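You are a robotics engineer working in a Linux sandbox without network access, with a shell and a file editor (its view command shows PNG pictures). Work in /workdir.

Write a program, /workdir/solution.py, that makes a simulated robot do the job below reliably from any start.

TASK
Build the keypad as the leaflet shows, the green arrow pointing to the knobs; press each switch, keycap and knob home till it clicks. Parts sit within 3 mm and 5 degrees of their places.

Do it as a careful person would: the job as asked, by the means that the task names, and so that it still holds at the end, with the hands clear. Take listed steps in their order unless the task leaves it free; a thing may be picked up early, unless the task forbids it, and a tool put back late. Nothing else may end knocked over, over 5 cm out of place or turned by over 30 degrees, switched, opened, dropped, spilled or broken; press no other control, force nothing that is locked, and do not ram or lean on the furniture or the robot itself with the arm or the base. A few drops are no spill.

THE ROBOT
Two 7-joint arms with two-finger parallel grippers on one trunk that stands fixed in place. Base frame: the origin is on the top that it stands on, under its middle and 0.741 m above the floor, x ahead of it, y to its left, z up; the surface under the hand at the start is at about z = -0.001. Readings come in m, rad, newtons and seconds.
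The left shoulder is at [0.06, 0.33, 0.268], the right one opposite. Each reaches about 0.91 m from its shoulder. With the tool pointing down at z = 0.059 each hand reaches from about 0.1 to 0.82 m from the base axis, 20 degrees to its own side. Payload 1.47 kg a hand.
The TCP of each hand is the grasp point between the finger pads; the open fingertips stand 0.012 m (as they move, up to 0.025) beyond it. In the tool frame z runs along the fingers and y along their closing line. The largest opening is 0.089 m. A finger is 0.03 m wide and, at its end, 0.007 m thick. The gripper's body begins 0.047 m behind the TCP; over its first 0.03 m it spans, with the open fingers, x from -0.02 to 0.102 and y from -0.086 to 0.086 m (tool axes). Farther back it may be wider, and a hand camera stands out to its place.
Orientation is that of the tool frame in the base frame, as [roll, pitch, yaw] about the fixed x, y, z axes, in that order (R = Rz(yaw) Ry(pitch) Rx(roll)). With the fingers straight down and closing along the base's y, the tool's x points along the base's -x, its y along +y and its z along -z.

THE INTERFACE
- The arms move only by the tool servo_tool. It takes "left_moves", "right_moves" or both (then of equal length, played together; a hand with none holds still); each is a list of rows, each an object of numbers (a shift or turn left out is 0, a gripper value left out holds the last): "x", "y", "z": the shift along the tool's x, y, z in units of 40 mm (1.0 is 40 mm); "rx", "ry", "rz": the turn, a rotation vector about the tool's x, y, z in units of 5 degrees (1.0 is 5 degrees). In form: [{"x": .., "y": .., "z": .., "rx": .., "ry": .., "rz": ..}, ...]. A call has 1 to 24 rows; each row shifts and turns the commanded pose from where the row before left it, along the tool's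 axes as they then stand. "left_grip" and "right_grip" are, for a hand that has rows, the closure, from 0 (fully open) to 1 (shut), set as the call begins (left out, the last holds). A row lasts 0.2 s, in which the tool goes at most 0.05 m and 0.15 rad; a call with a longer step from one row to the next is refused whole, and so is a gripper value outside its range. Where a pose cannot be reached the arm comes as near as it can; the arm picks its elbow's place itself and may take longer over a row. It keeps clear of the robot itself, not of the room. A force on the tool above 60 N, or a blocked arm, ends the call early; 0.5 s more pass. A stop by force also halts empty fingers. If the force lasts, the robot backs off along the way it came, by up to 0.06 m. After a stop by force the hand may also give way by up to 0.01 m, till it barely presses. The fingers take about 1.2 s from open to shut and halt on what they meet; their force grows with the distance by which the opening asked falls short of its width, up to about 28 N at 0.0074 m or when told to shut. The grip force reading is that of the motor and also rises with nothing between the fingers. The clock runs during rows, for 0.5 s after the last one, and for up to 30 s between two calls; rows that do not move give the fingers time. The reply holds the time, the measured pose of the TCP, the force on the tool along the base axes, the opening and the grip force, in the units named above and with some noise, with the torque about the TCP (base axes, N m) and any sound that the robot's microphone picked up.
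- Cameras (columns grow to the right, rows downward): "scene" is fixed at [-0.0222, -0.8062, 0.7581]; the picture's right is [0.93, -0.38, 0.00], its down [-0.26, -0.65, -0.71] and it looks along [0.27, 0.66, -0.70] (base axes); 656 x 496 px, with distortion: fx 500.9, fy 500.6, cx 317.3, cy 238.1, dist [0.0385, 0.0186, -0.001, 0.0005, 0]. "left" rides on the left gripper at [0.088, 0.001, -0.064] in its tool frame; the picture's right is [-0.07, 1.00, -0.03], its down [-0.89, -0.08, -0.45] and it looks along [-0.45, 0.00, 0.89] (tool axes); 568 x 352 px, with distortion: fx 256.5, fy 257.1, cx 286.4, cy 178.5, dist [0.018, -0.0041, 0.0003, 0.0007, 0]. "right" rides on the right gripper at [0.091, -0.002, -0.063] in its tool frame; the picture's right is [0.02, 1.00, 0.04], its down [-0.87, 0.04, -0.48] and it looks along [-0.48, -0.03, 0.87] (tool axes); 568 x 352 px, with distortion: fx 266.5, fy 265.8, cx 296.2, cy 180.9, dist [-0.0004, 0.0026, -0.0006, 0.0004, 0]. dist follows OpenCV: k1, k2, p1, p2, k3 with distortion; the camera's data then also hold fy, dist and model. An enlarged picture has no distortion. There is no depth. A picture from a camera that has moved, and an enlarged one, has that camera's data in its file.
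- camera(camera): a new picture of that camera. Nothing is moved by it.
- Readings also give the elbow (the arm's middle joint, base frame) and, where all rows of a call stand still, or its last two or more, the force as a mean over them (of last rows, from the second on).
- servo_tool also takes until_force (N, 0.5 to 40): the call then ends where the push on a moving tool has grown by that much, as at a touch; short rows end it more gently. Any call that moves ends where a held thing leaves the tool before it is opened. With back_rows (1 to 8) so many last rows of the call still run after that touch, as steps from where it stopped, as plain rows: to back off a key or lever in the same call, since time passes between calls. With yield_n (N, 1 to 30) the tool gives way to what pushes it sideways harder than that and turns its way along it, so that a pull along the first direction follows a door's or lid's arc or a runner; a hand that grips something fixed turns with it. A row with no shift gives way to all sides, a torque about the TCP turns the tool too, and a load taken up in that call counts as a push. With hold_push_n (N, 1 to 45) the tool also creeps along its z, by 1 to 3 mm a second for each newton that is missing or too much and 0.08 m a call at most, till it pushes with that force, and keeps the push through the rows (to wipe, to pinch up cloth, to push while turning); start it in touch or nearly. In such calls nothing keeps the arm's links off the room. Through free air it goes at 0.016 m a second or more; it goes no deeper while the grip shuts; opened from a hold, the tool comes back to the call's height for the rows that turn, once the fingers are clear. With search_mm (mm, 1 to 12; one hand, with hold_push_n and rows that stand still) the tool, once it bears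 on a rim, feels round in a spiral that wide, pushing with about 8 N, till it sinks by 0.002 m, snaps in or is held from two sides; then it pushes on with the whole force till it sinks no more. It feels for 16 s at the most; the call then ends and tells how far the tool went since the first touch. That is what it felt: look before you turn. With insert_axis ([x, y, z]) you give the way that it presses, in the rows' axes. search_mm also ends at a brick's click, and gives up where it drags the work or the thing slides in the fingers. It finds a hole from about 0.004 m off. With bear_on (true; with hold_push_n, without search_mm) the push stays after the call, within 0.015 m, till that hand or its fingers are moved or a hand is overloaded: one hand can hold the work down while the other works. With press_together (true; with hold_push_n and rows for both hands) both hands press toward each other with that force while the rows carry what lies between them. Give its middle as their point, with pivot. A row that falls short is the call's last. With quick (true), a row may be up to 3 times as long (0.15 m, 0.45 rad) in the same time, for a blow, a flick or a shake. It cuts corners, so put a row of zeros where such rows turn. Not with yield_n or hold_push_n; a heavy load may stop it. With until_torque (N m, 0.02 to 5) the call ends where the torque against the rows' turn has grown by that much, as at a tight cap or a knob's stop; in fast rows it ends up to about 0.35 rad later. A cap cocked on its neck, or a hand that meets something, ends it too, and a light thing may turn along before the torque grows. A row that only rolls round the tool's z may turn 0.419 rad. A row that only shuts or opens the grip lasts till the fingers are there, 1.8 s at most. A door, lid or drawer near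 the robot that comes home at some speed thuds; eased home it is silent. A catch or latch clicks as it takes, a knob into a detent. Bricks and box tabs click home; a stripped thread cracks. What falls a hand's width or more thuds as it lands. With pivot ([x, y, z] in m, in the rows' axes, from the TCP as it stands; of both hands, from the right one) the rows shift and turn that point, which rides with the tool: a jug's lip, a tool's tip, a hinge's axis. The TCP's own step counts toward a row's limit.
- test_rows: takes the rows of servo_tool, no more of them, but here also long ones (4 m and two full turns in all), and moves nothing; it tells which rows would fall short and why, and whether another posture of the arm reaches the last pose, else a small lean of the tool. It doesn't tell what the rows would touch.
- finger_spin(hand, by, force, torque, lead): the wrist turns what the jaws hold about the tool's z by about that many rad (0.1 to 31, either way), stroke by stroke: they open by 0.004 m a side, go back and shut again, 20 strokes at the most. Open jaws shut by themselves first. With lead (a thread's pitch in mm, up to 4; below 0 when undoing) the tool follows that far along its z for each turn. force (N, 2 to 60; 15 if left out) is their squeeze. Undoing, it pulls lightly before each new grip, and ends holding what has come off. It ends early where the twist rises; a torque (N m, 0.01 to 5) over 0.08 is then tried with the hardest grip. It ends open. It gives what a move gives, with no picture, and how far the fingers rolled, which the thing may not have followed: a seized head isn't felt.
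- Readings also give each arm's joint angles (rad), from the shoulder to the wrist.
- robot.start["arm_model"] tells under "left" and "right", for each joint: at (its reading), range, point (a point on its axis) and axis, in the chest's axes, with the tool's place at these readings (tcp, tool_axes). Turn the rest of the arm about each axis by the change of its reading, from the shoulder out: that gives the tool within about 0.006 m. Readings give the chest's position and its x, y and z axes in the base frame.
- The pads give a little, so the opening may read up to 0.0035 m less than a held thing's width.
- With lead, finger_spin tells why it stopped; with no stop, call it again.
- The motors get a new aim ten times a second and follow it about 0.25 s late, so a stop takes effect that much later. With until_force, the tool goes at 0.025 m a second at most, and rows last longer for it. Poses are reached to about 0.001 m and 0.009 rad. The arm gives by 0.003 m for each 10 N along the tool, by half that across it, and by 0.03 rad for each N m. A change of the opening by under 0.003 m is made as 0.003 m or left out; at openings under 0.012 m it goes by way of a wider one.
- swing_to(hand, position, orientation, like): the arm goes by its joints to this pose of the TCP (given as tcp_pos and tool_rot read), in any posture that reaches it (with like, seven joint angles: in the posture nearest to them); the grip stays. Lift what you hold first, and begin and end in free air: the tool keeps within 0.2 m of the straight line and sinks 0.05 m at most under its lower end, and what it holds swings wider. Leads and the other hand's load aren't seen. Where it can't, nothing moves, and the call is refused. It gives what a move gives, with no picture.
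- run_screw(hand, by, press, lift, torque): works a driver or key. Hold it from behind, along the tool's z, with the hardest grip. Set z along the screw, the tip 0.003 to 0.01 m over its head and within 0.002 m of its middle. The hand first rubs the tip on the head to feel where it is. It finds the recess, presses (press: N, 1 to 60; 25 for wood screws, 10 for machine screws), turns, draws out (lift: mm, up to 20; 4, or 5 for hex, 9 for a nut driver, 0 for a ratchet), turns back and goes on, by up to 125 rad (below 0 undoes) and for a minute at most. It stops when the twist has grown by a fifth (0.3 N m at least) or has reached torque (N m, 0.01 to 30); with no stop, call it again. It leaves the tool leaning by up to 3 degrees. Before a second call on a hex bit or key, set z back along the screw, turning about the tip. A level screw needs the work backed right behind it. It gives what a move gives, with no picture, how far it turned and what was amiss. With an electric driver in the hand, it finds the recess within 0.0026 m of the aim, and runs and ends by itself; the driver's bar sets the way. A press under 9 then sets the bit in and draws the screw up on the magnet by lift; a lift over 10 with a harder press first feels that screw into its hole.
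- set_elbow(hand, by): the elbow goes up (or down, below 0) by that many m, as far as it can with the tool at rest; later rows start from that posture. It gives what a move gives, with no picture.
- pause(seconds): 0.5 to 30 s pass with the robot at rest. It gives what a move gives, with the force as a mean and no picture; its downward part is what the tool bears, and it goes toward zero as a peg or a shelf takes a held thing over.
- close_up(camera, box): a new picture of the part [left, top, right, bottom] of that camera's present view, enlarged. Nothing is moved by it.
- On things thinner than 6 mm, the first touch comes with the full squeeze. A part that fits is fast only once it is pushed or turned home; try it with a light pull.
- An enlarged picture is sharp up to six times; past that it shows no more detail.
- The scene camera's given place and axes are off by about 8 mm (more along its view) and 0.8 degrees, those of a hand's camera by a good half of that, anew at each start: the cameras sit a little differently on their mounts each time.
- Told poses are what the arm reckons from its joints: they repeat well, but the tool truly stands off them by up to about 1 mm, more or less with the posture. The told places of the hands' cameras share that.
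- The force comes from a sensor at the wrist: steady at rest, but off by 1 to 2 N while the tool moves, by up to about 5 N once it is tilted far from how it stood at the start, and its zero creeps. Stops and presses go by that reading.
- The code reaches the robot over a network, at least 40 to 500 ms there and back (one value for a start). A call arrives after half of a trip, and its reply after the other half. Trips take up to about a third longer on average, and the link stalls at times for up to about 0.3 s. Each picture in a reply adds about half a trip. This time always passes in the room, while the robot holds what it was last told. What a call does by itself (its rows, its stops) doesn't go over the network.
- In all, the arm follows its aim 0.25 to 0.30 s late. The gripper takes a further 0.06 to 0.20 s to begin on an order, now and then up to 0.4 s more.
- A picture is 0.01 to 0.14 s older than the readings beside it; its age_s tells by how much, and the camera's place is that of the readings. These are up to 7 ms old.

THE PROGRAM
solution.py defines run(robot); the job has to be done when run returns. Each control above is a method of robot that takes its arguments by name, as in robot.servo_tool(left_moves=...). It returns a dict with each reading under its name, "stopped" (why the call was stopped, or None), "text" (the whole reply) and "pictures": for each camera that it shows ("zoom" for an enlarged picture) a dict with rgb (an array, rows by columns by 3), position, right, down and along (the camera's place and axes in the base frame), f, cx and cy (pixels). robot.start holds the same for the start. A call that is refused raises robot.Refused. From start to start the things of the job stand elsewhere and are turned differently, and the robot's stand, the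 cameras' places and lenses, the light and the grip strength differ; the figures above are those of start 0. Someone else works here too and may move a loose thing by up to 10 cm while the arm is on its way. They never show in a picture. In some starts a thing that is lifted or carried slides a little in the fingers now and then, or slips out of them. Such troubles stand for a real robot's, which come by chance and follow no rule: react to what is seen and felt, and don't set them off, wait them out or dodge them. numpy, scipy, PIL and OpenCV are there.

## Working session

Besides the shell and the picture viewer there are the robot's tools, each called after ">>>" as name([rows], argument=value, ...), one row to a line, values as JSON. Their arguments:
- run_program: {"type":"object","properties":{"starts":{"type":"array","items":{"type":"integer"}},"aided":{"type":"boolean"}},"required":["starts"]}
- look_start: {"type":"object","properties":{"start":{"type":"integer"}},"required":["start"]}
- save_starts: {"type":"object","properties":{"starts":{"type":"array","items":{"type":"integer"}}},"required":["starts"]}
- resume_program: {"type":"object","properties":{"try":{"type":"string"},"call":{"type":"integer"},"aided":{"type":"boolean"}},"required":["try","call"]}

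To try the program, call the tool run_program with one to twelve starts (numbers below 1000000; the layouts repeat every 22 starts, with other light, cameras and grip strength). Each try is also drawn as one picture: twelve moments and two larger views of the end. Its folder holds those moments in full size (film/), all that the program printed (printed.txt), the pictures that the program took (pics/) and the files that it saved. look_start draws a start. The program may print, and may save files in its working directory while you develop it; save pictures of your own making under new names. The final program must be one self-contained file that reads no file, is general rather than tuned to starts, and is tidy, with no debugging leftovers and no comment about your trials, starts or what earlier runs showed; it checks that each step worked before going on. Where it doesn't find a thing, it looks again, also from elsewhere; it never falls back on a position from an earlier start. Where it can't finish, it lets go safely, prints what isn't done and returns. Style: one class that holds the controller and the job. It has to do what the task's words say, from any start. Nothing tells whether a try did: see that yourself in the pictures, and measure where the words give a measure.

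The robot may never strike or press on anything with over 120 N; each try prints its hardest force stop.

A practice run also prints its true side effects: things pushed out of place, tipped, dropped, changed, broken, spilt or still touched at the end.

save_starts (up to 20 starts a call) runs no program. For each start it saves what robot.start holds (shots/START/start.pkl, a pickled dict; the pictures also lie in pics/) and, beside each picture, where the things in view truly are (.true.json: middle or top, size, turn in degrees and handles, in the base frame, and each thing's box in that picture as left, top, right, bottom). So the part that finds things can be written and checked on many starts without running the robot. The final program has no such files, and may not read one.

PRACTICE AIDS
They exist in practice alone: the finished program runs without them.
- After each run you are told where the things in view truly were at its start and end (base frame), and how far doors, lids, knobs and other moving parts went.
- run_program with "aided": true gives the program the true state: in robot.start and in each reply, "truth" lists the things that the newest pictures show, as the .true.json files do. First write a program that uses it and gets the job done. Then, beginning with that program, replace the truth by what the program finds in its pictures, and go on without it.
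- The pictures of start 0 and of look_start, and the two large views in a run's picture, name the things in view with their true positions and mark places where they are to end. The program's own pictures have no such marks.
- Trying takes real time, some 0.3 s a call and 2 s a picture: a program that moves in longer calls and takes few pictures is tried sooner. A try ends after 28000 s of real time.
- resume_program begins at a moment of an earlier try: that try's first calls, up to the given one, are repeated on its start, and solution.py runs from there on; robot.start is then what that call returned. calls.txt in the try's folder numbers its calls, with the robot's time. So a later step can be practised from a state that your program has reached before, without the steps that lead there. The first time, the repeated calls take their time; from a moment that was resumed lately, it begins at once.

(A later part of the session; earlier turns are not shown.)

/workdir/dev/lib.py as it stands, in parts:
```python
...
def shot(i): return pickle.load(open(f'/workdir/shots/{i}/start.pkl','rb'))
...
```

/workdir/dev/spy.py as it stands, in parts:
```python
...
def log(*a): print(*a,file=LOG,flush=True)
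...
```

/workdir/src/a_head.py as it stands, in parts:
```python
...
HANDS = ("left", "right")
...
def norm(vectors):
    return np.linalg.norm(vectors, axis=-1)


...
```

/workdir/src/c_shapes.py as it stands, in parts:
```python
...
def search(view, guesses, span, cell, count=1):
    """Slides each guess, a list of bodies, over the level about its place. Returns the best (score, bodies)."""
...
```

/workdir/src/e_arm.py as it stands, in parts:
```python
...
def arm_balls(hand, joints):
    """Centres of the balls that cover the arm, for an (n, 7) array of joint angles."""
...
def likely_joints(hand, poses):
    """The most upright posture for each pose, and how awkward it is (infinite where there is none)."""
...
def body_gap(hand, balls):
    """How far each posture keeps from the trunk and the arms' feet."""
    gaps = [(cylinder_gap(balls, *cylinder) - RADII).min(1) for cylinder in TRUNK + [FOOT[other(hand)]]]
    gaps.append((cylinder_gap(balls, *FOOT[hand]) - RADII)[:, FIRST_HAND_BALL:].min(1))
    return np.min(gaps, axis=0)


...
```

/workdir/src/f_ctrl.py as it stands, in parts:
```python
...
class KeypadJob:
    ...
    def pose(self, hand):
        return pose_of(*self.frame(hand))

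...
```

>>> run_program(starts=[66,67,73,84,75,78], aided=true)

```text
start 66: the program ran to its end; ended at 1159 s after 1329 calls; force stops 0; side effects: none; picture: runs/017_start66/film.png
truly, at the start (base frame, m): keypad case middle [0.093, -0.158, 0.017], turned -72.0 degrees; key switch middle [0.289, -0.05, 0.008], turned 49.0 degrees; purple keycap middle [0.362, -0.185, 0.006], turned -117.0 degrees; key switch middle [0.422, 0.284, 0.008], turned -129.0 degrees; green keycap middle [0.416, -0.093, 0.006], turned -91.0 degrees; key switch middle [0.427, 0.137, 0.008], turned -163.0 degrees; blue keycap middle [0.233, -0.375, 0.006], turned -27.0 degrees; key switch middle [0.335, -0.026, 0.008], turned 14.0 degrees; yellow keycap middle [0.297, -0.107, 0.006], turned -147.0 degrees; key switch middle [0.416, -0.049, 0.008], turned 111.0 degrees; red keycap middle [0.295, -0.489, 0.006], turned 137.0 degrees; key switch middle [0.471, 0.214, 0.008], turned 114.0 degrees; white keycap middle [0.308, -0.152, 0.006], turned 24.0 degrees; black keycap middle [0.449, -0.343, 0.006], turned -163.0 degrees; brass knob middle [0.374, -0.347, 0.008], turned -63.0 degrees; brass knob middle [0.242, -0.42, 0.008], turned -173.0 degrees
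truly, at the end (base frame, m): keypad case middle [0.094, -0.158, 0.017], turned -72.0 degrees; purple keycap middle [0.362, -0.185, 0.006], turned -117.0 degrees; key switch middle [0.062, -0.133, 0.025], turned -162.0 degrees; green keycap middle [0.416, -0.093, 0.006], turned -91.0 degrees; key switch middle [0.107, -0.131, 0.025], turned -72.0 degrees; blue keycap middle [0.233, -0.375, 0.006], turned -27.0 degrees; yellow keycap middle [0.297, -0.107, 0.006], turned -147.0 degrees; key switch middle [0.069, -0.156, 0.025], turned 107.0 degrees; red keycap middle [0.295, -0.489, 0.006], turned 137.0 degrees; key switch middle [0.459, 0.247, 0.006], turned -88.0 degrees; white keycap middle [0.308, -0.152, 0.006], turned 24.0 degrees; black keycap middle [0.449, -0.343, 0.006], turned -163.0 degrees; brass knob middle [0.374, -0.347, 0.008], turned -63.0 degrees; brass knob middle [0.242, -0.42, 0.008], turned -173.0 degrees; leaflet middle [0.582, -0.061, 0.138], turned -93.0 degrees

start 67: the program ran to its end; ended at 587 s after 466 calls; force stops 0; side effects: none; picture: runs/017_start67/film.png
truly, at the start (base frame, m): keypad case middle [0.219, 0.15, 0.009], turned -104.0 degrees; key switch middle [0.335, 0.132, -0.001], turned -3.0 degrees; purple keycap middle [0.37, -0.002, -0.002], turned -34.0 degrees; key switch middle [0.433, 0.214, -0.001], turned 137.0 degrees; green keycap middle [0.205, 0.022, -0.002], turned -2.0 degrees; key switch middle [0.499, 0.332, -0.001], turned -55.0 degrees; black keycap middle [0.396, -0.194, -0.002], turned -4.0 degrees; key switch middle [0.253, 0.337, -0.001], turned -89.0 degrees; yellow keycap middle [0.295, -0.002, -0.002], turned 130.0 degrees; key switch middle [0.307, 0.235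, -0.001], turned 10.0 degrees; white keycap middle [0.529, -0.193, -0.002], turned 174.0 degrees; key switch middle [0.39, 0.219, -0.001], turned -112.0 degrees; red keycap middle [0.375, -0.123, -0.002], turned 175.0 degrees; key switch middle [0.36, 0.052, -0.001], turned -78.0 degrees; blue keycap middle [0.174, -0.185, -0.002], turned 142.0 degrees; brass knob middle [0.27, -0.107, -0.001], turned -160.0 degrees
truly, at the end (base frame, m): keypad case middle [0.219, 0.151, 0.009], turned -104.0 degrees; key switch middle [0.252, 0.192, 0.017], turned -14.0 degrees; purple keycap middle [0.252, 0.192, 0.027], turned -14.0 degrees; key switch middle [0.211, 0.216, 0.017], turned 166.0 degrees; green keycap middle [0.246, 0.168, 0.027], turned -104.0 degrees; key switch middle [0.193, 0.142, 0.017], turned -14.0 degrees; black keycap middle [0.24, 0.143, 0.027], turned -14.0 degrees; yellow keycap middle [0.211, 0.216, 0.027], turned 166.0 degrees; white keycap middle [0.205, 0.191, 0.027], turned 166.0 degrees; key switch middle [0.246, 0.168, 0.017], turned -104.0 degrees; red keycap middle [0.199, 0.166, 0.027], turned 166.0 degrees; key switch middle [0.24, 0.143, 0.017], turned -104.0 degrees; blue keycap middle [0.193, 0.142, 0.027], turned 76.0 degrees; brass knob middle [0.227, 0.093, 0.025], turned -150.0 degrees; brass knob middle [0.183, 0.104, 0.025], turned 121.0 degrees

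start 73: the program ran to its end; ended at 1 s after 2 calls; force stops 0; side effects: none; picture: runs/017_start73/film.png
truly, at the start (base frame, m): keypad case middle [0.136, 0.03, 0.013], turned -65.0 degrees; key switch middle [0.041, 0.16, 0.003], turned -33.0 degrees; black keycap middle [0.332, -0.323, 0.002], turned 3.0 degrees; key switch middle [0.096, 0.205, 0.003], turned 32.0 degrees; green keycap middle [0.328, -0.379, 0.002], turned 122.0 degrees; key switch middle [0.214, 0.094, 0.003], turned -80.0 degrees; purple keycap middle [0.339, -0.247, 0.002], turned 119.0 degrees; key switch middle [0.138, 0.369, 0.003], turned 121.0 degrees; yellow keycap middle [0.271, 0.045, 0.002], turned 69.0 degrees; key switch middle [0.328, 0.109, 0.003], turned -87.0 degrees; blue keycap middle [0.254, -0.042, 0.002], turned -165.0 degrees; key switch middle [0.363, 0.287, 0.003], turned 71.0 degrees; white keycap middle [0.278, -0.075, 0.002], turned 65.0 degrees; key switch middle [0.226, 0.381, 0.003], turned -45.0 degrees; red keycap middle [0.244, -0.101, 0.002], turned -76.0 degrees; brass knob middle [0.277, -0.158, 0.003], turned -17.0 degrees
truly, at the end (base frame, m): keypad case middle [0.136, 0.03, 0.013], turned -65.0 degrees; key switch middle [0.041, 0.16, 0.003], turned -33.0 degrees; black keycap middle [0.332, -0.323, 0.002], turned 3.0 degrees; key switch middle [0.096, 0.205, 0.003], turned 32.0 degrees; green keycap middle [0.328, -0.379, 0.002], turned 122.0 degrees; key switch middle [0.214, 0.094, 0.003], turned -80.0 degrees; purple keycap middle [0.339, -0.247, 0.002], turned 119.0 degrees; key switch middle [0.138, 0.369, 0.003], turned 121.0 degrees; yellow keycap middle [0.271, 0.045, 0.002], turned 69.0 degrees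; key switch middle [0.328, 0.109, 0.003], turned -87.0 degrees; blue keycap middle [0.254, -0.042, 0.002], turned -165.0 degrees; key switch middle [0.363, 0.287, 0.003], turned 71.0 degrees; white keycap middle [0.278, -0.075, 0.002], turned 65.0 degrees; key switch middle [0.226, 0.381, 0.003], turned -45.0 degrees; red keycap middle [0.244, -0.101, 0.002], turned -76.0 degrees; brass knob middle [0.277, -0.158, 0.003], turned -17.0 degrees

start 84: the program ran to its end; ended at 724 s after 550 calls; force stops 0; side effects: none; picture: runs/017_start84/film.png
truly, at the start (base frame, m): keypad case middle [0.158, 0.055, 0.01], turned -28.0 degrees; key switch middle [0.183, 0.309, 0.0], turned 112.0 degrees; purple keycap middle [0.242, -0.269, -0.002], turned -68.0 degrees; key switch middle [0.122, 0.206, 0.0], turned -92.0 degrees; green keycap middle [0.357, -0.299, -0.002], turned -120.0 degrees; key switch middle [0.389, 0.152, 0.0], turned -124.0 degrees; blue keycap middle [0.447, -0.135, -0.002], turned -116.0 degrees; key switch middle [0.381, 0.286, 0.0], turned -94.0 degrees; yellow keycap middle [0.361, -0.181, -0.002], turned 160.0 degrees; red keycap middle [0.422, -0.279, -0.002], turned 4.0 degrees; white keycap middle [0.408, -0.042, -0.002], turned 105.0 degrees; key switch middle [0.281, 0.158, 0.0], turned -64.0 degrees; black keycap middle [0.285, -0.112, -0.002], turned -128.0 degrees; brass knob middle [0.373, 0.077, 0.0], turned -7.0 degrees; brass knob middle [0.369, -0.056, 0.0], turned 29.0 degrees; leaflet middle [0.574, 0.147, 0.123], turned -101.0 degrees
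truly, at the end (base frame, m): keypad case middle [0.157, 0.055, 0.01], turned -28.0 degrees; purple keycap middle [0.125, 0.096, 0.028], turned -118.0 degrees; green keycap middle [0.148, 0.084, 0.028], turned -28.0 degrees; key switch middle [0.148, 0.084, 0.018], turned -118.0 degrees; blue keycap middle [0.17, 0.072, 0.028], turned -28.0 degrees; key switch middle [0.17, 0.072, 0.018], turned -118.0 degrees; yellow keycap middle [0.093, 0.062, 0.028], turned 152.0 degrees; red keycap middle [0.115, 0.05, 0.028], turned 62.0 degrees; key switch middle [0.16, 0.026, 0.018], turned -119.0 degrees; white keycap middle [0.138, 0.038, 0.028], turned 152.0 degrees; key switch middle [0.125, 0.096, 0.018], turned -28.0 degrees; black keycap middle [0.16, 0.026, 0.028], turned -118.0 degrees; brass knob middle [0.194, 0.008, 0.025], turned -13.0 degrees; brass knob middle [0.216, 0.048, 0.025], turned 39.0 degrees; leaflet middle [0.574, 0.147, 0.123], turned -101.0 degrees

start 75: the program ran to its end; ended at 715 s after 613 calls; force stops 0; side effects: none; picture: runs/017_start75/film.png
truly, at the start (base frame, m): keypad case middle [0.27, -0.06, 0.014], turned -1.0 degrees; key switch middle [0.309, 0.065, 0.004], turned 36.0 degrees; purple keycap middle [0.25, -0.19, 0.003], turned 10.0 degrees; key switch middle [0.21, 0.398, 0.004], turned -77.0 degrees; green keycap middle [0.392, 0.122, 0.003], turned -24.0 degrees; key switch middle [0.466, 0.214, 0.004], turned 16.0 degrees; black keycap middle [0.284, -0.385, 0.003], turned 94.0 degrees; key switch middle [0.489, 0.169, 0.004], turned -85.0 degrees; yellow keycap middle [0.274, -0.222, 0.003], turned 58.0 degrees; key switch middle [0.243, 0.072, 0.004], turned 56.0 degrees; key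 switch middle [0.373, 0.2, 0.004], turned 84.0 degrees; key switch middle [0.42, 0.153, 0.004], turned -14.0 degrees; blue keycap middle [0.324, -0.152, 0.003], turned 95.0 degrees; brass knob middle [0.181, -0.299, 0.004], turned -64.0 degrees; brass knob middle [0.223, -0.133, 0.004], turned 157.0 degrees; leaflet middle [0.515, -0.087, 0.12], turned -95.0 degrees
truly, at the end (base frame, m): keypad case middle [0.268, -0.058, 0.014], turned -1.0 degrees; key switch middle [0.272, -0.037, 0.022], turned -1.0 degrees; purple keycap middle [0.221, -0.036, 0.032], turned -1.0 degrees; key switch middle [0.258, -0.081, 0.022], turned -91.0 degrees; green keycap middle [0.246, -0.037, 0.032], turned -1.0 degrees; key switch middle [0.208, -0.08, 0.022], turned -91.0 degrees; black keycap middle [0.272, -0.037, 0.032], turned 178.0 degrees; key switch middle [0.283, -0.082, 0.022], turned 178.0 degrees; yellow keycap middle [0.208, -0.08, 0.032], turned -91.0 degrees; key switch middle [0.246, -0.037, 0.022], turned -1.0 degrees; white keycap middle [0.233, -0.081, 0.032], turned -91.0 degrees; key switch middle [0.221, -0.036, 0.022], turned 89.0 degrees; red keycap middle [0.258, -0.081, 0.032], turned 179.0 degrees; key switch middle [0.233, -0.081, 0.022], turned -91.0 degrees; blue keycap middle [0.283, -0.082, 0.032], turned 179.0 degrees; brass knob middle [0.321, -0.083, 0.029], turned -56.0 degrees

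start 78: the program ran to its end; ended at 1396 s after 1238 calls; force stops 0; side effects: none; picture: runs/017_start78/film.png
truly, at the start (base frame, m): keypad case middle [0.299, -0.094, 0.01], turned -93.0 degrees; key switch middle [0.248, 0.299, 0.0], turned -13.0 degrees; red keycap middle [0.33, -0.243, -0.001], turned 122.0 degrees; key switch middle [0.351, 0.113, 0.0], turned -6.0 degrees; green keycap middle [0.169, -0.238, -0.001], turned 12.0 degrees; key switch middle [0.41, -0.039, 0.0], turned -146.0 degrees; white keycap middle [0.212, -0.032, -0.001], turned 147.0 degrees; key switch middle [0.133, -0.031, 0.0], turned 147.0 degrees; yellow keycap middle [0.393, -0.118, -0.001], turned 108.0 degrees; key switch middle [0.403, 0.341, 0.0], turned -176.0 degrees; purple keycap middle [0.123, -0.144, -0.001], turned -176.0 degrees; key switch middle [0.276, 0.017, 0.0], turned 165.0 degrees; blue keycap middle [0.251, -0.396, -0.001], turned -76.0 degrees; key switch middle [0.213, 0.224, 0.0], turned 150.0 degrees; black keycap middle [0.329, 0.029, -0.001], turned -8.0 degrees; brass knob middle [0.072, -0.22, 0.0], turned -139.0 degrees
truly, at the end (base frame, m): keypad case middle [0.258, -0.149, 0.01], turned -91.0 degrees; key switch middle [0.234, -0.139, 0.018], turned -1.0 degrees; red keycap middle [0.28, -0.101, 0.028], turned 89.0 degrees; key switch middle [0.28, -0.152, 0.018], turned -1.0 degrees; green keycap middle [0.28, -0.127, 0.028], turned -91.0 degrees; key switch middle [0.28, -0.101, 0.018], turned 179.0 degrees; white keycap middle [0.28, -0.152, 0.028], turned -180.0 degrees; key switch middle [0.234, -0.165, 0.018], turned -91.0 degrees; yellow keycap middle [0.235, -0.087, 0.028], turned 90.0 degrees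; key switch middle [0.235, -0.087, 0.018], turned 179.0 degrees; purple keycap middle [0.086, -0.152, 0.0], turned -2.0 degrees; blue keycap middle [0.251, -0.396, -0.001], turned -76.0 degrees; key switch middle [0.234, -0.113, 0.018], turned 178.0 degrees; black keycap middle [0.329, 0.029, -0.001], turned -8.0 degrees; brass knob middle [0.072, -0.22, 0.0], turned -139.0 degrees; brass knob middle [0.317, -0.359, 0.0], turned 53.0 degrees
```

```bash
cd /workdir; cat > dev/sum.py <<'EOF'
import sys,glob,re,itertools
for d in sorted(glob.glob('/workdir/runs/%s*'%sys.argv[1])):
    L=[l.split('|')[0].rstrip() for l in open(d+'/log.txt')]; c=lambda k:sum(k in l for l in L)
    print('==',d.split('/')[-1],'DONE' if c('DONE') else 'FAIL '+[l for l in L if l][-1][:90],'clicks',c('snap'),'search',c('SANK')+c('SEARCHED'),'top',c('PRESS TOP'),'tilted',sum(bool(re.search(r'PRESS True . \w+ t-?\d\d',l)) for l in L),'unreach',c('travel FAILED'),'thud',c('thud'))
    out=[]; n=0
    for l in L:
        m=re.match(r'\d+',l); n=m.group() if m else n
        if re.search('SETBACK|PRESS False|REFUSED|passed its limit|stopped in|out of reach|thud',l) and 'SETBACK travel' not in l:
            l=re.sub(r'\(the readings are.*|the force on the tool passed its|SETBACK \w+ |  # push_home |F [-\d. ]+(?=g)|; the commanded.*','',l); out.append((re.sub(r'^\d+ ','',l)[:170],n))
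    for k,g in list(itertools.groupby(out,key=lambda o:o[0]))and itertools.islice(itertools.groupby(out,key=lambda o:o[0]),int(sys.argv[2]) if len(sys.argv)>2 else 12): print('  ',','.join(str(x[1]) for x in g),k)
EOF
python dev/sum.py 017; tail -5 runs/017_start73/log.txt
```

```text
== 017_start66 DONE clicks 6 search 1 top 1 tilted 0 unreach 27 thud 0
   48 the left hand can't get round the case
   116 the left hand did not touch the plate
   265 pick/rise l t221 [470.5 214.2 63.0 -156.0 0.0] g0.0 stopped in row 4 (left hand): the held thing left the tool
   265 the left hand was stopped in row 4 (left hand): the held thing left the tool
   510,619,750 no switch is in sight and in reach
   815 survey/travel l t726 [354.4 424.0 198.0 -74.7 -0.1] g0.0 the left forearm leant on something, up to 51 N stopped in row 7 (left hand): the arm was blocked
   938,1070,1196,1329 no switch is in sight and in reach
== 017_start67 DONE clicks 16 search 5 top 2 tilted 0 unreach 1 thud 0
== 017_start73 DONE clicks 0 search 0 top 0 tilted 0 unreach 18 thud 0
   2,2,2 the left hand can't get round the case
== 017_start75 DONE clicks 16 search 0 top 7 tilted 3 unreach 3 thud 0
   189,257,404,450 the case has moved
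== 017_start78 DONE clicks 11 search 3 top 0 tilted 0 unreach 5 thud 0
   388 insert/travel l t523 [165.0 -132.5 64.3 -142.7 0.4] g0.0 stopped in row 6 (left hand): the held thing left the tool
   505,630,760,875,1004,1120,1238 no purple is in sight and in reach
== 017_start84 DONE clicks 16 search 4 top 3 tilted 3 unreach 10 thud 0
   115 the switch could not be taken where it was seen
   283 fetch/travel l t378 [290.1 -127.4 64.4 -61.4 1.6] g25.6 left hand out of reach, approached as far as the arm can: row 4 (row 4: joint 1 at its end (1 is at the shoulder);
   536 the case has moved
    sightings = self.sight_case(hand)
  File "solution.py", line 1095, in sight_case
    raise RuntimeError(f"the {hand} hand can't get round the case")
RuntimeError: the left hand can't get round the case
```

```bash
cd /workdir && sed -i "s/'DONE' if c('DONE')/'DONE' if 'DONE' in L/" dev/sum.py; cat > dev/l.sh <<'EOF'
#!/bin/bash
# usage: l.sh run from_call to_call [width]
awk -v a=$2 -v b=$3 '{if($1+0>0)n=$1+0} n>=a&&n<=b' /workdir/runs/$1/log.txt | cut -d'|' -f1 | grep -v "^[0-9]* pic " | sed 's/ hand would fall short: row [0-9, ]*//; s/ (1 is at the shoulder)//' | cut -c1-${4:-140}
EOF
chmod +x dev/l.sh; head -12 runs/017_start73/log.txt | cut -c1-100; echo; dev/l.sh 017_start75 178 193; echo; grep -h "fit_case" runs/017_start78/log.txt | awk '$(NF-2)>0.6' | awk '{printf "%s,%s ", $4,$5}' | cut -c1-900; echo; grep -h "SEARCHED" runs/017*/log.txt | cut -c20-
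```

```text
1 pic build/read_leaflet 
2 pic build/read_leaflet 
  # fit_case plate [609.7 49.4 -0.9] yaw 86.9 tip 2 like 0.40 seen 9
  # fit_case plate [642.7 32.8 -38.2] yaw -96.4 tip 2 like 0.51 seen 9
  # fit_case plate [486.7 110.6 -3.8] yaw 3.8 like 0.33 seen 9
  # fit_case plate [486.7 110.6 -3.7] yaw -176.1 like 0.35 seen 9
  # fit_case plate [520.0 -169.9 1.3] yaw -76.7 like 0.62 seen 9
  # fit_case plate [495.6 -174.5 38.4] yaw 103.2 like 0.60 seen 9
  # fit_case plate [774.6 -157.2 -28.2] yaw 82.2 like 0.59 seen 9
  # fit_case plate [773.9 -157.2 -27.4] yaw -98.8 like 0.65 seen 9
CAL left
  # travel FAILED left 803.1 -137.4 70.0 175.7 0.0

178 pick/feel l t193 [465.3 214.1 3.7 106.2 -0.2] F 0.4 -0.2 0.2 g21.8 
179 pick/set_opening l t194 [466.4 213.7 3.7 106.2 -0.2] F 0.1 0.0 -0.2 g13.3 
180 pick/rise l t196 [466.2 213.2 68.8 106.7 0.1] F 0.3 -0.4 0.1 g13.3 
182 insert/travel l t201 [330.4 58.7 67.6 -45.4 0.1] F -0.1 -0.4 0.0 g13.3 
183 insert/travel l t205 [209.7 -80.2 67.2 178.9 -0.4] F 0.6 -0.4 0.1 g13.3 
  # find_held switch d[-0.7 -0.4 1.1] r[0.6 0.9 0.0] like 0.78
  # fit_case plate [269.4 -59.8 18.9] yaw -1.2 like 0.58 seen 7
  # fit_case plate [269.4 -58.3 17.9] yaw 0.4 like 0.46 seen 7
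  # fit_case plate [260.5 -58.2 19.1] yaw -174.1 like 0.31 seen 8
  # fit_case plate [302.1 -169.5 19.2] yaw 170.2 like 0.17 seen 8
  # fit_case plate [298.0 -168.6 18.3] yaw -9.6 like 0.19 seen 8
187 survey/travel l t211 [306.9 -47.1 120.8 -72.6 -0.1] F 0.1 -0.6 -0.4 g13.3 
188 survey/travel l t215 [275.4 -39.3 196.1 21.8 -0.1] F 0.1 -0.2 0.0 g13.3 
  # fit_case plate [271.0 -59.3 20.5] yaw -1.0 like 0.87 seen 9
SETBACK fit the case has moved
STEP 3 switch n 189 cpu 24
191 insert/travel l t217 [210.4 -80.9 67.5 -1.0 -0.3] F 0.0 -0.1 0.1 g13.3 
  # find_held switch d[-1.0 0.4 0.7] r[0.5 0.1 0.1] like 0.86
  # fit_case plate [270.0 -59.5 18.9] yaw -1.0 like 0.79 seen 7

[304.8,-94.6 [306.3,-69.6 [262.2,-144.0 [260.3,-114.9 [262.6,-119.2 [262.6,-150.1 [257.1,-152.9 [253.0,-151.3 [250.8,-146.8 [256.3,-144.0 [258.8,-151.0 [255.5,-151.3 [254.5,-150.0 [254.3,-147.6 [257.5,-146.8 [259.1,-148.3 [256.9,-149.1 [257.0,-149.1 [256.7,-149.2 [256.8,-149.1 [256.7,-149.1 [256.7,-149.2 [256.8,-148.7 [256.8,-148.6 [256.8,-148.8 [257.0,-148.8 [257.2,-148.5 [257.1,-148.5 [257.6,-149.0 [257.5,-149.1 [257.6,-148.6 [257.8,-148.6 [257.6,-149.1 [257.5,-148.9 [257.7,-149.3 [257.6,-149.2 [257.6,-148.5 [257.4,-148.3 

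 True r switch t0 -0.1 0.1 7.9 > 0.8 0.4 1.0 SEARCHED push3  > 0.5 -0.3 -0.4
 True l switch t1 -0.2 0.2 9.2 > -0.9 0.3 1.3 SEARCHED push3  > -1.4 0.4 -0.1
 True r purple t1 -0.3 0.0 8.0 > -0.3 -0.8 1.6 SEARCHED push5  > -0.5 -0.3 0.5
 True r switch t1 0.4 -0.2 8.6 > 0.0 -0.1 0.9 SEARCHED push3  > -0.2 0.3 -0.3
 True l switch t1 0.3 -0.2 8.5 > -0.2 -0.0 1.0 SEARCHED push3  > -0.3 0.2 -0.4
 True l switch t1 1.3 0.2 9.0 > -0.7 -0.6 1.0 SEARCHED push3  > -0.6 -0.3 -0.2
```

```bash
cd /workdir && grep -E "^81[0-6] " runs/017_start66/log.txt | cut -c1-330; dev/l.sh 017_start66 1 150 150 | grep -v fit_case | grep -v " test " | cut -c1-75 | awk '{printf "%s%s",$0,(NR%2?" ## ":"\n")}' | sed 's/sight_case.travel/sc/g; s/F [-0-9. ]*g0.0//g' | head -36; dev/l.sh 017_start66 1 150 300 | grep " test " | sed 's/.*(row [0-9]*: //; s/short by [^;)]*//' | cut -c1-110 | sort | uniq -c | sort -rn | head
```

```text
810 pic seek_parts/take_stock 
811 pic seek_parts/take_stock 
812 pic seek_parts/take_stock 
813 pic seek_parts/take_stock 
815 survey/travel l t726 [354.4 424.0 198.0 -74.7 -0.1] F -0.4 -0.1 -0.6 g0.0 the left forearm leant on something, up to 51 N stopped in row 7 (left hand): the arm was blocked; the commanded pose is now the measured one | q [1.349, -1.602, -0.913, 2.436, -1.063, 2.005, -0.559]
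4 survey/travel l t8 [256.1 15.9 194.8 157.6 -0.1]   ## 7 survey/travel l t14 [313.3 -81.7 195.4 -91.2 -0.3]  
8 survey/travel l t17 [362.0 -164.2 194.8 4.4 0.1]   ## 11 survey/travel l t22 [339.7 252.9 193.9 -43.9 -0.2]  
14 survey/travel r t30 [403.2 -552.7 195.5 -54.9 -0.2]   ## 17 survey/travel l t37 [269.9 -27.7 196.0 100.7 -0.4]  
CAL left ## 20 sc l t44 [200.3 -41.9 149.3 -69.1 -0.4] F -0.1 0.3 0.0 g0
21 sc l t49 [129.4 -145.4 68.8 123.4 0.2] F -0.1 0.2 0.2 g0. ## 24 travel/make_room r t52 [349.8 -252.5 163.3 -54.9 0.0] F -0.1 -0.4 0.4 g0
  # travel FAILED left 83.3 -181.4 135.0 -176.6 0.0 ## 29 travel/make_room r t54 [360.2 -329.9 165.1 -70.2 0.0] F -0.3 -0.1 0.2 g0
  # travel FAILED left 116.7 -159.4 135.0 -116.6 0.0 ## 34 travel/make_room r t56 [360.3 -329.5 165.1 -70.1 0.1] F -0.4 -0.1 0.3 g0
36 sc l t59 [201.0 -120.3 82.9 -142.2 0.8] F -0.1 0.0 0.0 g0 ## 37 sc l t62 [114.5 -118.2 134.9 -56.7 0.2] F -0.3 -0.1 0.0 g
40 travel/make_room r t64 [291.0 -268.3 165.4 -55.1 0.0] F -0.5 -0.2 -0.1 g ##   # travel FAILED left 55.5 -176.7 70.0 3.4 0.0
45 travel/make_room r t66 [350.0 -251.6 165.4 -54.8 0.0] F -0.4 -0.1 0.3 g0 ##   # travel FAILED left 105.4 -179.7 70.0 63.4 0.0
SETBACK calibrate the left hand can't get round the case ## CAL left
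50 travel/make_room r t68 [349.7 -252.9 165.1 -54.8 0.0] F -0.5 0.1 0.0 g0. ##   # travel FAILED left 69.9 -162.0 70.0 64.0 0.0
55 travel/make_room r t69 [349.7 -252.8 165.1 -54.8 0.0] F -0.5 -0.1 0.2 g0 ##   # travel FAILED left 53.1 -137.1 70.0 4.0 0.0
60 sc l t72 [99.8 -87.9 69.3 -56.2 -0.2] F -0.2 -0.2 -0.2 g0 ## 63 travel/make_room r t74 [349.9 -251.9 164.1 -55.3 -0.1] F -0.4 -0.5 0.3 g
  # travel FAILED left 83.5 -136.0 135.0 -116.0 0.0 ## 68 travel/make_room r t75 [349.8 -252.3 165.1 -54.8 0.0] F -0.2 0.0 0.2 g0.
70 sc l t80 [83.2 -135.6 135.2 -175.8 -0.1] F 0.0 0.1 -0.4 g ## 73 travel/make_room r t82 [360.3 -330.6 165.3 -70.1 0.0] F -0.4 -0.3 0.0 g0
75 sc l t84 [134.4 -144.0 70.3 124.1 0.2] F -0.2 0.2 -0.1 g0 ##   # fit_mount [2.3 -0.1 0.1 3.8 1.4 2.7] plate [93.1 -157.3 23.0] yaw -71.8
78 travel/make_room r t87 [300.1 -329.9 165.4 -70.1 0.0] F -0.4 -0.3 -0.3 g ##   # travel FAILED left 101.9 -184.2 23.0 153.2 0.0
83 travel/make_room r t88 [300.1 -329.9 165.3 -70.1 0.0] F -0.5 -0.3 -0.2 g ##   # travel FAILED left 93.1 -157.3 23.0 153.2 0.0
88 travel/make_room r t90 [300.0 -329.8 164.1 -70.0 0.1] F 0.1 -0.6 -0.3 g0 ##   # travel FAILED left 101.9 -184.2 23.0 -161.8 0.0
93 travel/make_room r t92 [299.9 -330.6 165.6 -70.1 0.0] F -0.3 -0.1 0.0 g0 ##   # travel FAILED left 93.1 -157.3 23.0 63.2 0.0
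98 travel/make_room r t93 [299.9 -329.6 165.2 -70.0 -0.3] F -0.3 -0.4 -0.1  ##   # travel FAILED left 93.1 -157.3 23.0 -161.8 0.0
103 travel/make_room r t95 [299.8 -330.6 164.0 -69.6 0.0] F -0.3 -0.5 -0.1  ##   # travel FAILED left 101.9 -184.2 23.0 18.2 0.0
108 travel/make_room r t96 [300.2 -329.5 165.1 -70.0 0.4] F -0.8 -0.5 0.1 g ##   # travel FAILED left 93.1 -157.3 23.0 18.2 0.0
113 travel/make_room r t98 [299.6 -330.7 165.1 -70.0 -0.2] F -0.4 -0.4 0.2  ##   # travel FAILED left 101.9 -184.2 23.0 -26.8 0.0
SETBACK calibrate the left hand did not touch the plate ## CAL left
118 sc l t100 [130.8 -143.5 69.9 123.6 -0.1] F -0.1 0.0 -0.3 ## 121 travel/make_room r t102 [300.4 -329.6 165.0 -70.0 0.0] F -0.7 -0.1 0.4 
  # travel FAILED left 80.7 -141.8 135.0 -176.3 0.0 ## 126 travel/make_room r t104 [350.2 -251.9 165.1 -55.3 -0.2] F -0.5 -0.2 -0.
128 sc l t108 [44.8 -123.6 134.5 -116.5 -0.3] F -0.2 0.0 -0. ## 131 sc l t112 [101.9 -90.1 69.4 -56.2 -0.3] F -0.2 0.1 -0.3 
134 travel/make_room r t114 [292.0 -268.5 165.2 -55.1 0.2] F -0.6 -0.1 0.0  ##   # travel FAILED left 55.9 -177.5 70.0 3.7 0.0
139 travel/make_room r t116 [349.6 -251.7 164.7 -54.6 0.1] F -0.8 -0.1 0.6  ##   # travel FAILED left 105.9 -180.3 70.0 63.7 0.0
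  # fit_mount [3.0 -1.0 0.5 3.9 -2.4 8.1] plate [92.6 -157.4 21.7] yaw -72. ##   # travel FAILED left 92.6 -157.4 21.7 -72.2 0.0
  # travel FAILED left 92.6 -157.4 21.7 -27.2 0.0 ## 150 travel/make_room r t118 [350.2 -253.0 164.6 -55.1 0.2] F -0.8 -0.3 0.0 
     57 the arm would meet the other arm; ; no clear posture reaches the last pose from here; it does with the tool tu
      3 the arm would meet the other arm; ; another posture of the arm reaches the last pose)
```

View /workdir/runs/017_start66/film.png

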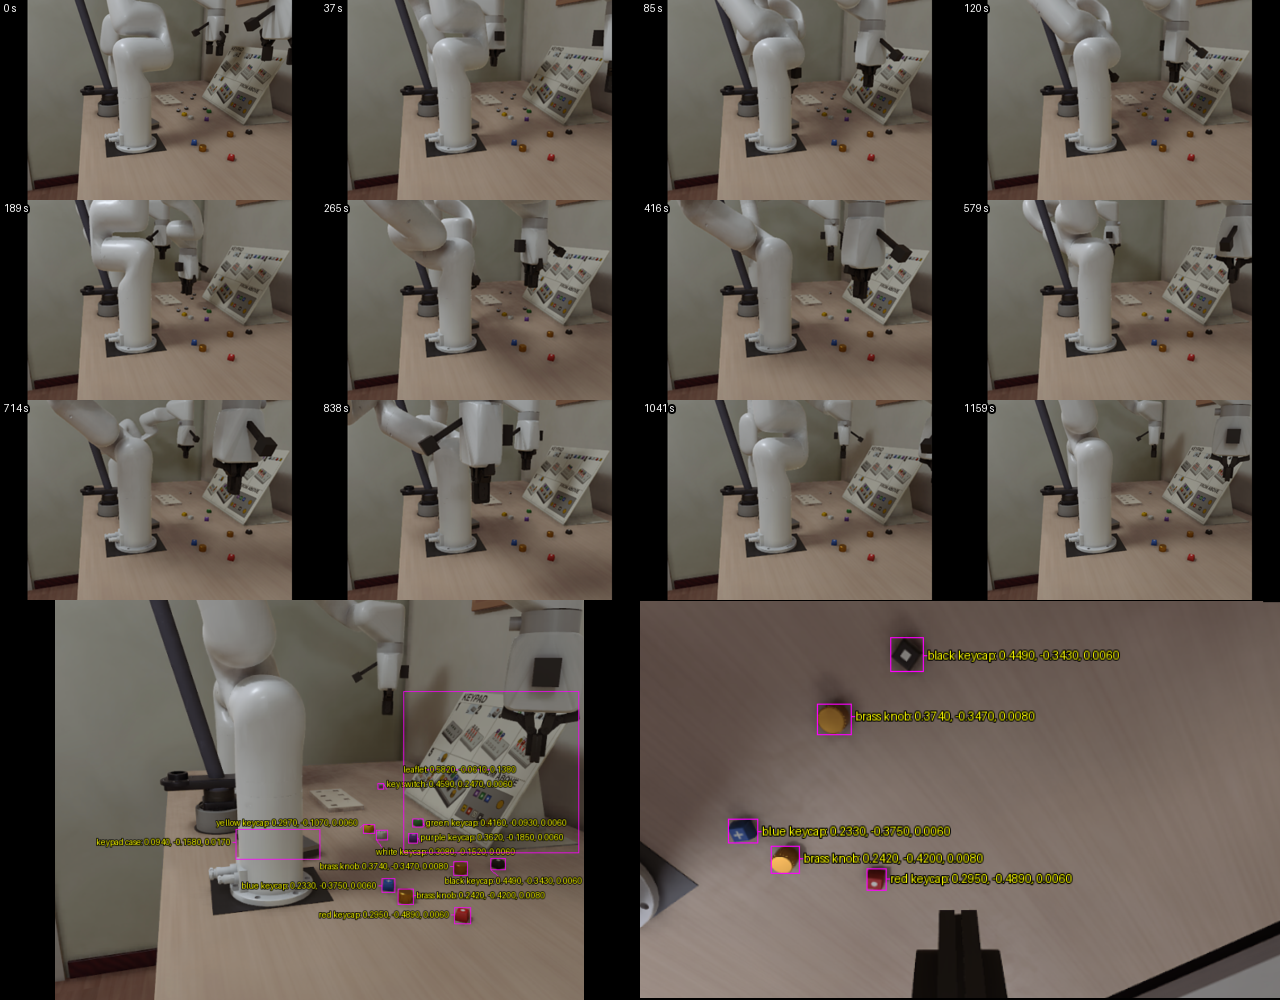

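```bash
cd /workdir && cat >> dev/lib.py <<'EOF'
import re
def moves(run):
    out=[]
    for l in open(f'/workdir/runs/{run}/log.txt'):
        m=re.match(r'(\d+) (\S+) ([lr]) t(\d+) \[(.*?)\].*\| q (\[.*\])',l)
        if m: p=np.array(m[5].split(),float); out.append(Item(n=int(m[1]),who=m[2],h='left' if m[3]=='l' else 'right',pose=np.r_[p[:3]/1000,np.radians(p[3:])],q=np.array(eval(m[6]))))
    return out
EOF
cat > dev/t_post.py <<'EOF'
exec(open('dev/lib.py').read())
for d in sorted(glob.glob('runs/%s*'%sys.argv[1])):
    M=moves(d[5:])
    for h in HANDS:
        m=[x for x in M if x.h==h]
        if not m: continue
        q=np.array([x.q for x in m]); lq,aw=likely_joints(h,np.array([x.pose for x in m]))
        B=arm_balls(h,q); e=norm(B[:,2]-arm_balls(h,lq)[:,2]); g=body_gap(h,B)
        print(d[5:],h,'elbow off: med %.0f p90 %.0f max %.0f at %d'%(*np.percentile(e,[50,90,100])*1000,m[e.argmax()].n),'body gap %.0f at %d'%(g.min()*1000,m[g.argmin()].n),'q2 min %.2f'%q[:,1].min())
EOF
python dev/t_post.py 01[67]; python - <<'EOF'
exec(open('/workdir/dev/lib.py').read())
M=[m for m in moves('017_start66') if m.h=='left' and 560<m.n<830]
for m in M[-22:]: lq=likely_joints('left',m.pose[None])[0][0]; print(m.n,(m.pose[:3]*1000).round(),np.degrees(m.pose[3]).round(),m.q.round(1),lq.round(1))
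print([j['range'] for j in shot(0)['arm_model']['left']['joints']] if 'joints' in shot(0)['arm_model']['left'] else shot(0)['arm_model']['left'].keys())
EOF
```

```text
016_start26 left elbow off: med 10 p90 22 max 68 at 387 body gap 85 at 78 q2 min -0.60
016_start26 right elbow off: med 22 p90 68 max 208 at 99 body gap 30 at 192 q2 min -1.07
016_start43 left elbow off: med 6 p90 32 max 109 at 179 body gap 51 at 28 q2 min -0.79
016_start43 right elbow off: med 23 p90 59 max 172 at 103 body gap 7 at 183 q2 min -1.00
017_start66 left elbow off: med 36 p90 257 max 446 at 904 body gap -24 at 128 q2 min -1.76
017_start66 right elbow off: med 124 p90 272 max 443 at 590 body gap -12 at 1157 q2 min -1.74
017_start67 left elbow off: med 44 p90 90 max 221 at 23 body gap 13 at 17 q2 min -1.01
017_start67 right elbow off: med 130 p90 142 max 311 at 393 body gap 26 at 272 q2 min -0.81
017_start75 left elbow off: med 20 p90 70 max 311 at 96 body gap 19 at 596 q2 min -1.33
017_start75 right elbow off: med 18 p90 66 max 146 at 54 body gap 39 at 354 q2 min -1.14
017_start78 left elbow off: med 106 p90 345 max 453 at 1111 body gap -60 at 439 q2 min -1.77
017_start78 right elbow off: med 29 p90 236 max 436 at 870 body gap 23 at 1229 q2 min -1.70
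017_start84 left elbow off: med 55 p90 212 max 492 at 261 body gap -19 at 40 q2 min -1.72
017_start84 right elbow off: med 13 p90 53 max 197 at 434 body gap 1 at 423 q2 min -0.97
611 [270. 271. 199.] -33.0 [ 1.  -1.1 -0.5  2.7 -0.5  1.5  0.2] [ 0.3 -0.9  0.   2.8 -0.   1.3 -0.3]
612 [278. 430. 200.] 55.0 [ 0.3 -1.  -0.6  2.7 -0.5  1.4  1.1] [-0.4 -0.9 -0.   2.7  0.   1.3  0.5]
621 [250. 192. 199.] -80.0 [ 1.4 -1.  -0.6  2.7 -0.5  1.4 -0.2] [ 0.6 -0.9  0.   2.7 -0.   1.3 -0.8]
622 [224. -33. 198.] 154.0 [ 2.5 -0.7 -1.1  2.3 -0.6  1.3 -1.9] [ 1.1 -0.2 -0.   2.3  0.   1.1 -2.5]
637 [260.  78. 199.] -114.0 [ 1.8 -0.7 -0.8  2.5 -0.5  1.3 -0.6] [ 0.9 -0.5 -0.   2.5  0.   1.1 -1.1]
638 [290. 170. 201.] -37.0 [ 1.3 -0.8 -0.6  2.6 -0.4  1.3  0.4] [ 0.6 -0.7 -0.   2.6  0.   1.2 -0. ]
655 [352. 247. 198.] -99.0 [ 1.4 -1.  -0.9  2.5 -0.7  1.5 -0.7] [ 0.3 -0.6  0.   2.6 -0.   1.1 -1.4]
675 [400. 402. 200.] 17.0 [ 0.9 -0.7 -0.9  2.4 -0.6  1.3  0.6] [-0.2 -0.4  0.   2.5 -0.   1.1  0.1]
687 [134. -93. 199.] -8.0 [ 1.4 -0.1 -0.   2.2 -0.   1.1  1.3] [ 1.4 -0.1 -0.   2.2  0.   1.1  1.3]
696 [289. 485. 201.] -92.0 [ 0.8 -1.4 -0.9  2.5 -0.9  1.8 -1.3] [-0.6 -0.7  0.   2.6 -0.   1.2 -2.2]
704 [348.  37. 199.] 160.0 [ 2.3 -0.8 -1.2  2.2 -0.7  1.4 -2.1] [ 0.8 -0.2 -0.   2.3  0.   1.1 -2.7]
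709 [254.  59. 198.] -97.0 [ 1.8 -0.6 -0.7  2.5 -0.4  1.2 -0.4] [ 1.  -0.5 -0.   2.5  0.   1.1 -0.8]
710 [172.  77. 198.] -11.0 [ 1.4 -0.7 -0.2  2.6 -0.2  1.2  1.1] [ 1.2 -0.7  0.   2.6 -0.   1.2  1. ]
722 [447. 348. 199.] -133.0 [ 1.5 -1.  -1.1  2.3 -0.9  1.5 -1.6] [-0.  -0.3 -0.   2.3  0.   1.1 -2.4]
747 [575. 293. 199.] -49.0 [ 2.  -0.6 -1.7  1.8 -0.6  1.3 -0.3] [ 0.1  0.2  0.   1.9 -0.   1.1 -0.8]
752 [402.  -3. 199.] 2.0 [ 2.1  0.1 -1.3  2.   0.2  1.1  0.7] [0.8 0.  0.  2.  0.  1.1 0.8]
767 [ 208. -204.  199.] 9.0 [ 2.2  0.5 -1.1  1.7  0.4  1.2  1.2] [ 1.3  0.3 -0.   1.7 -0.   1.2  1.5]
772 [404. 409. 199.] 62.0 [ 1.2 -1.1 -1.1  2.4 -0.9  1.6  1.6] [-0.2 -0.4 -0.   2.4  0.   1.1  0.9]
782 [214. 105. 200.] 58.0 [ 1.6 -0.8 -0.5  2.6 -0.4  1.3  2.4] [ 1.  -0.7 -0.   2.7 -0.   1.2  2. ]
798 [436. 282. 200.] -76.0 [ 1.8 -1.4 -1.1  2.2 -1.1  1.8 -0.3] [ 0.1 -0.3 -0.   2.4  0.   1.1 -1.2]
815 [354. 424. 198.] -75.0 [ 1.3 -1.6 -0.9  2.4 -1.1  2.  -0.6] [-0.3 -0.6  0.   2.6 -0.   1.1 -1.6]
817 [346.  26. 199.] -4.0 [ 2.2 -0.6 -1.2  2.2 -0.6  1.2  1.2] [ 0.8 -0.2  0.   2.2 -0.   1.1  0.7]
dict_keys(['at', 'range', 'point', 'axis', 'slides', 'tcp', 'tool_axes'])
```

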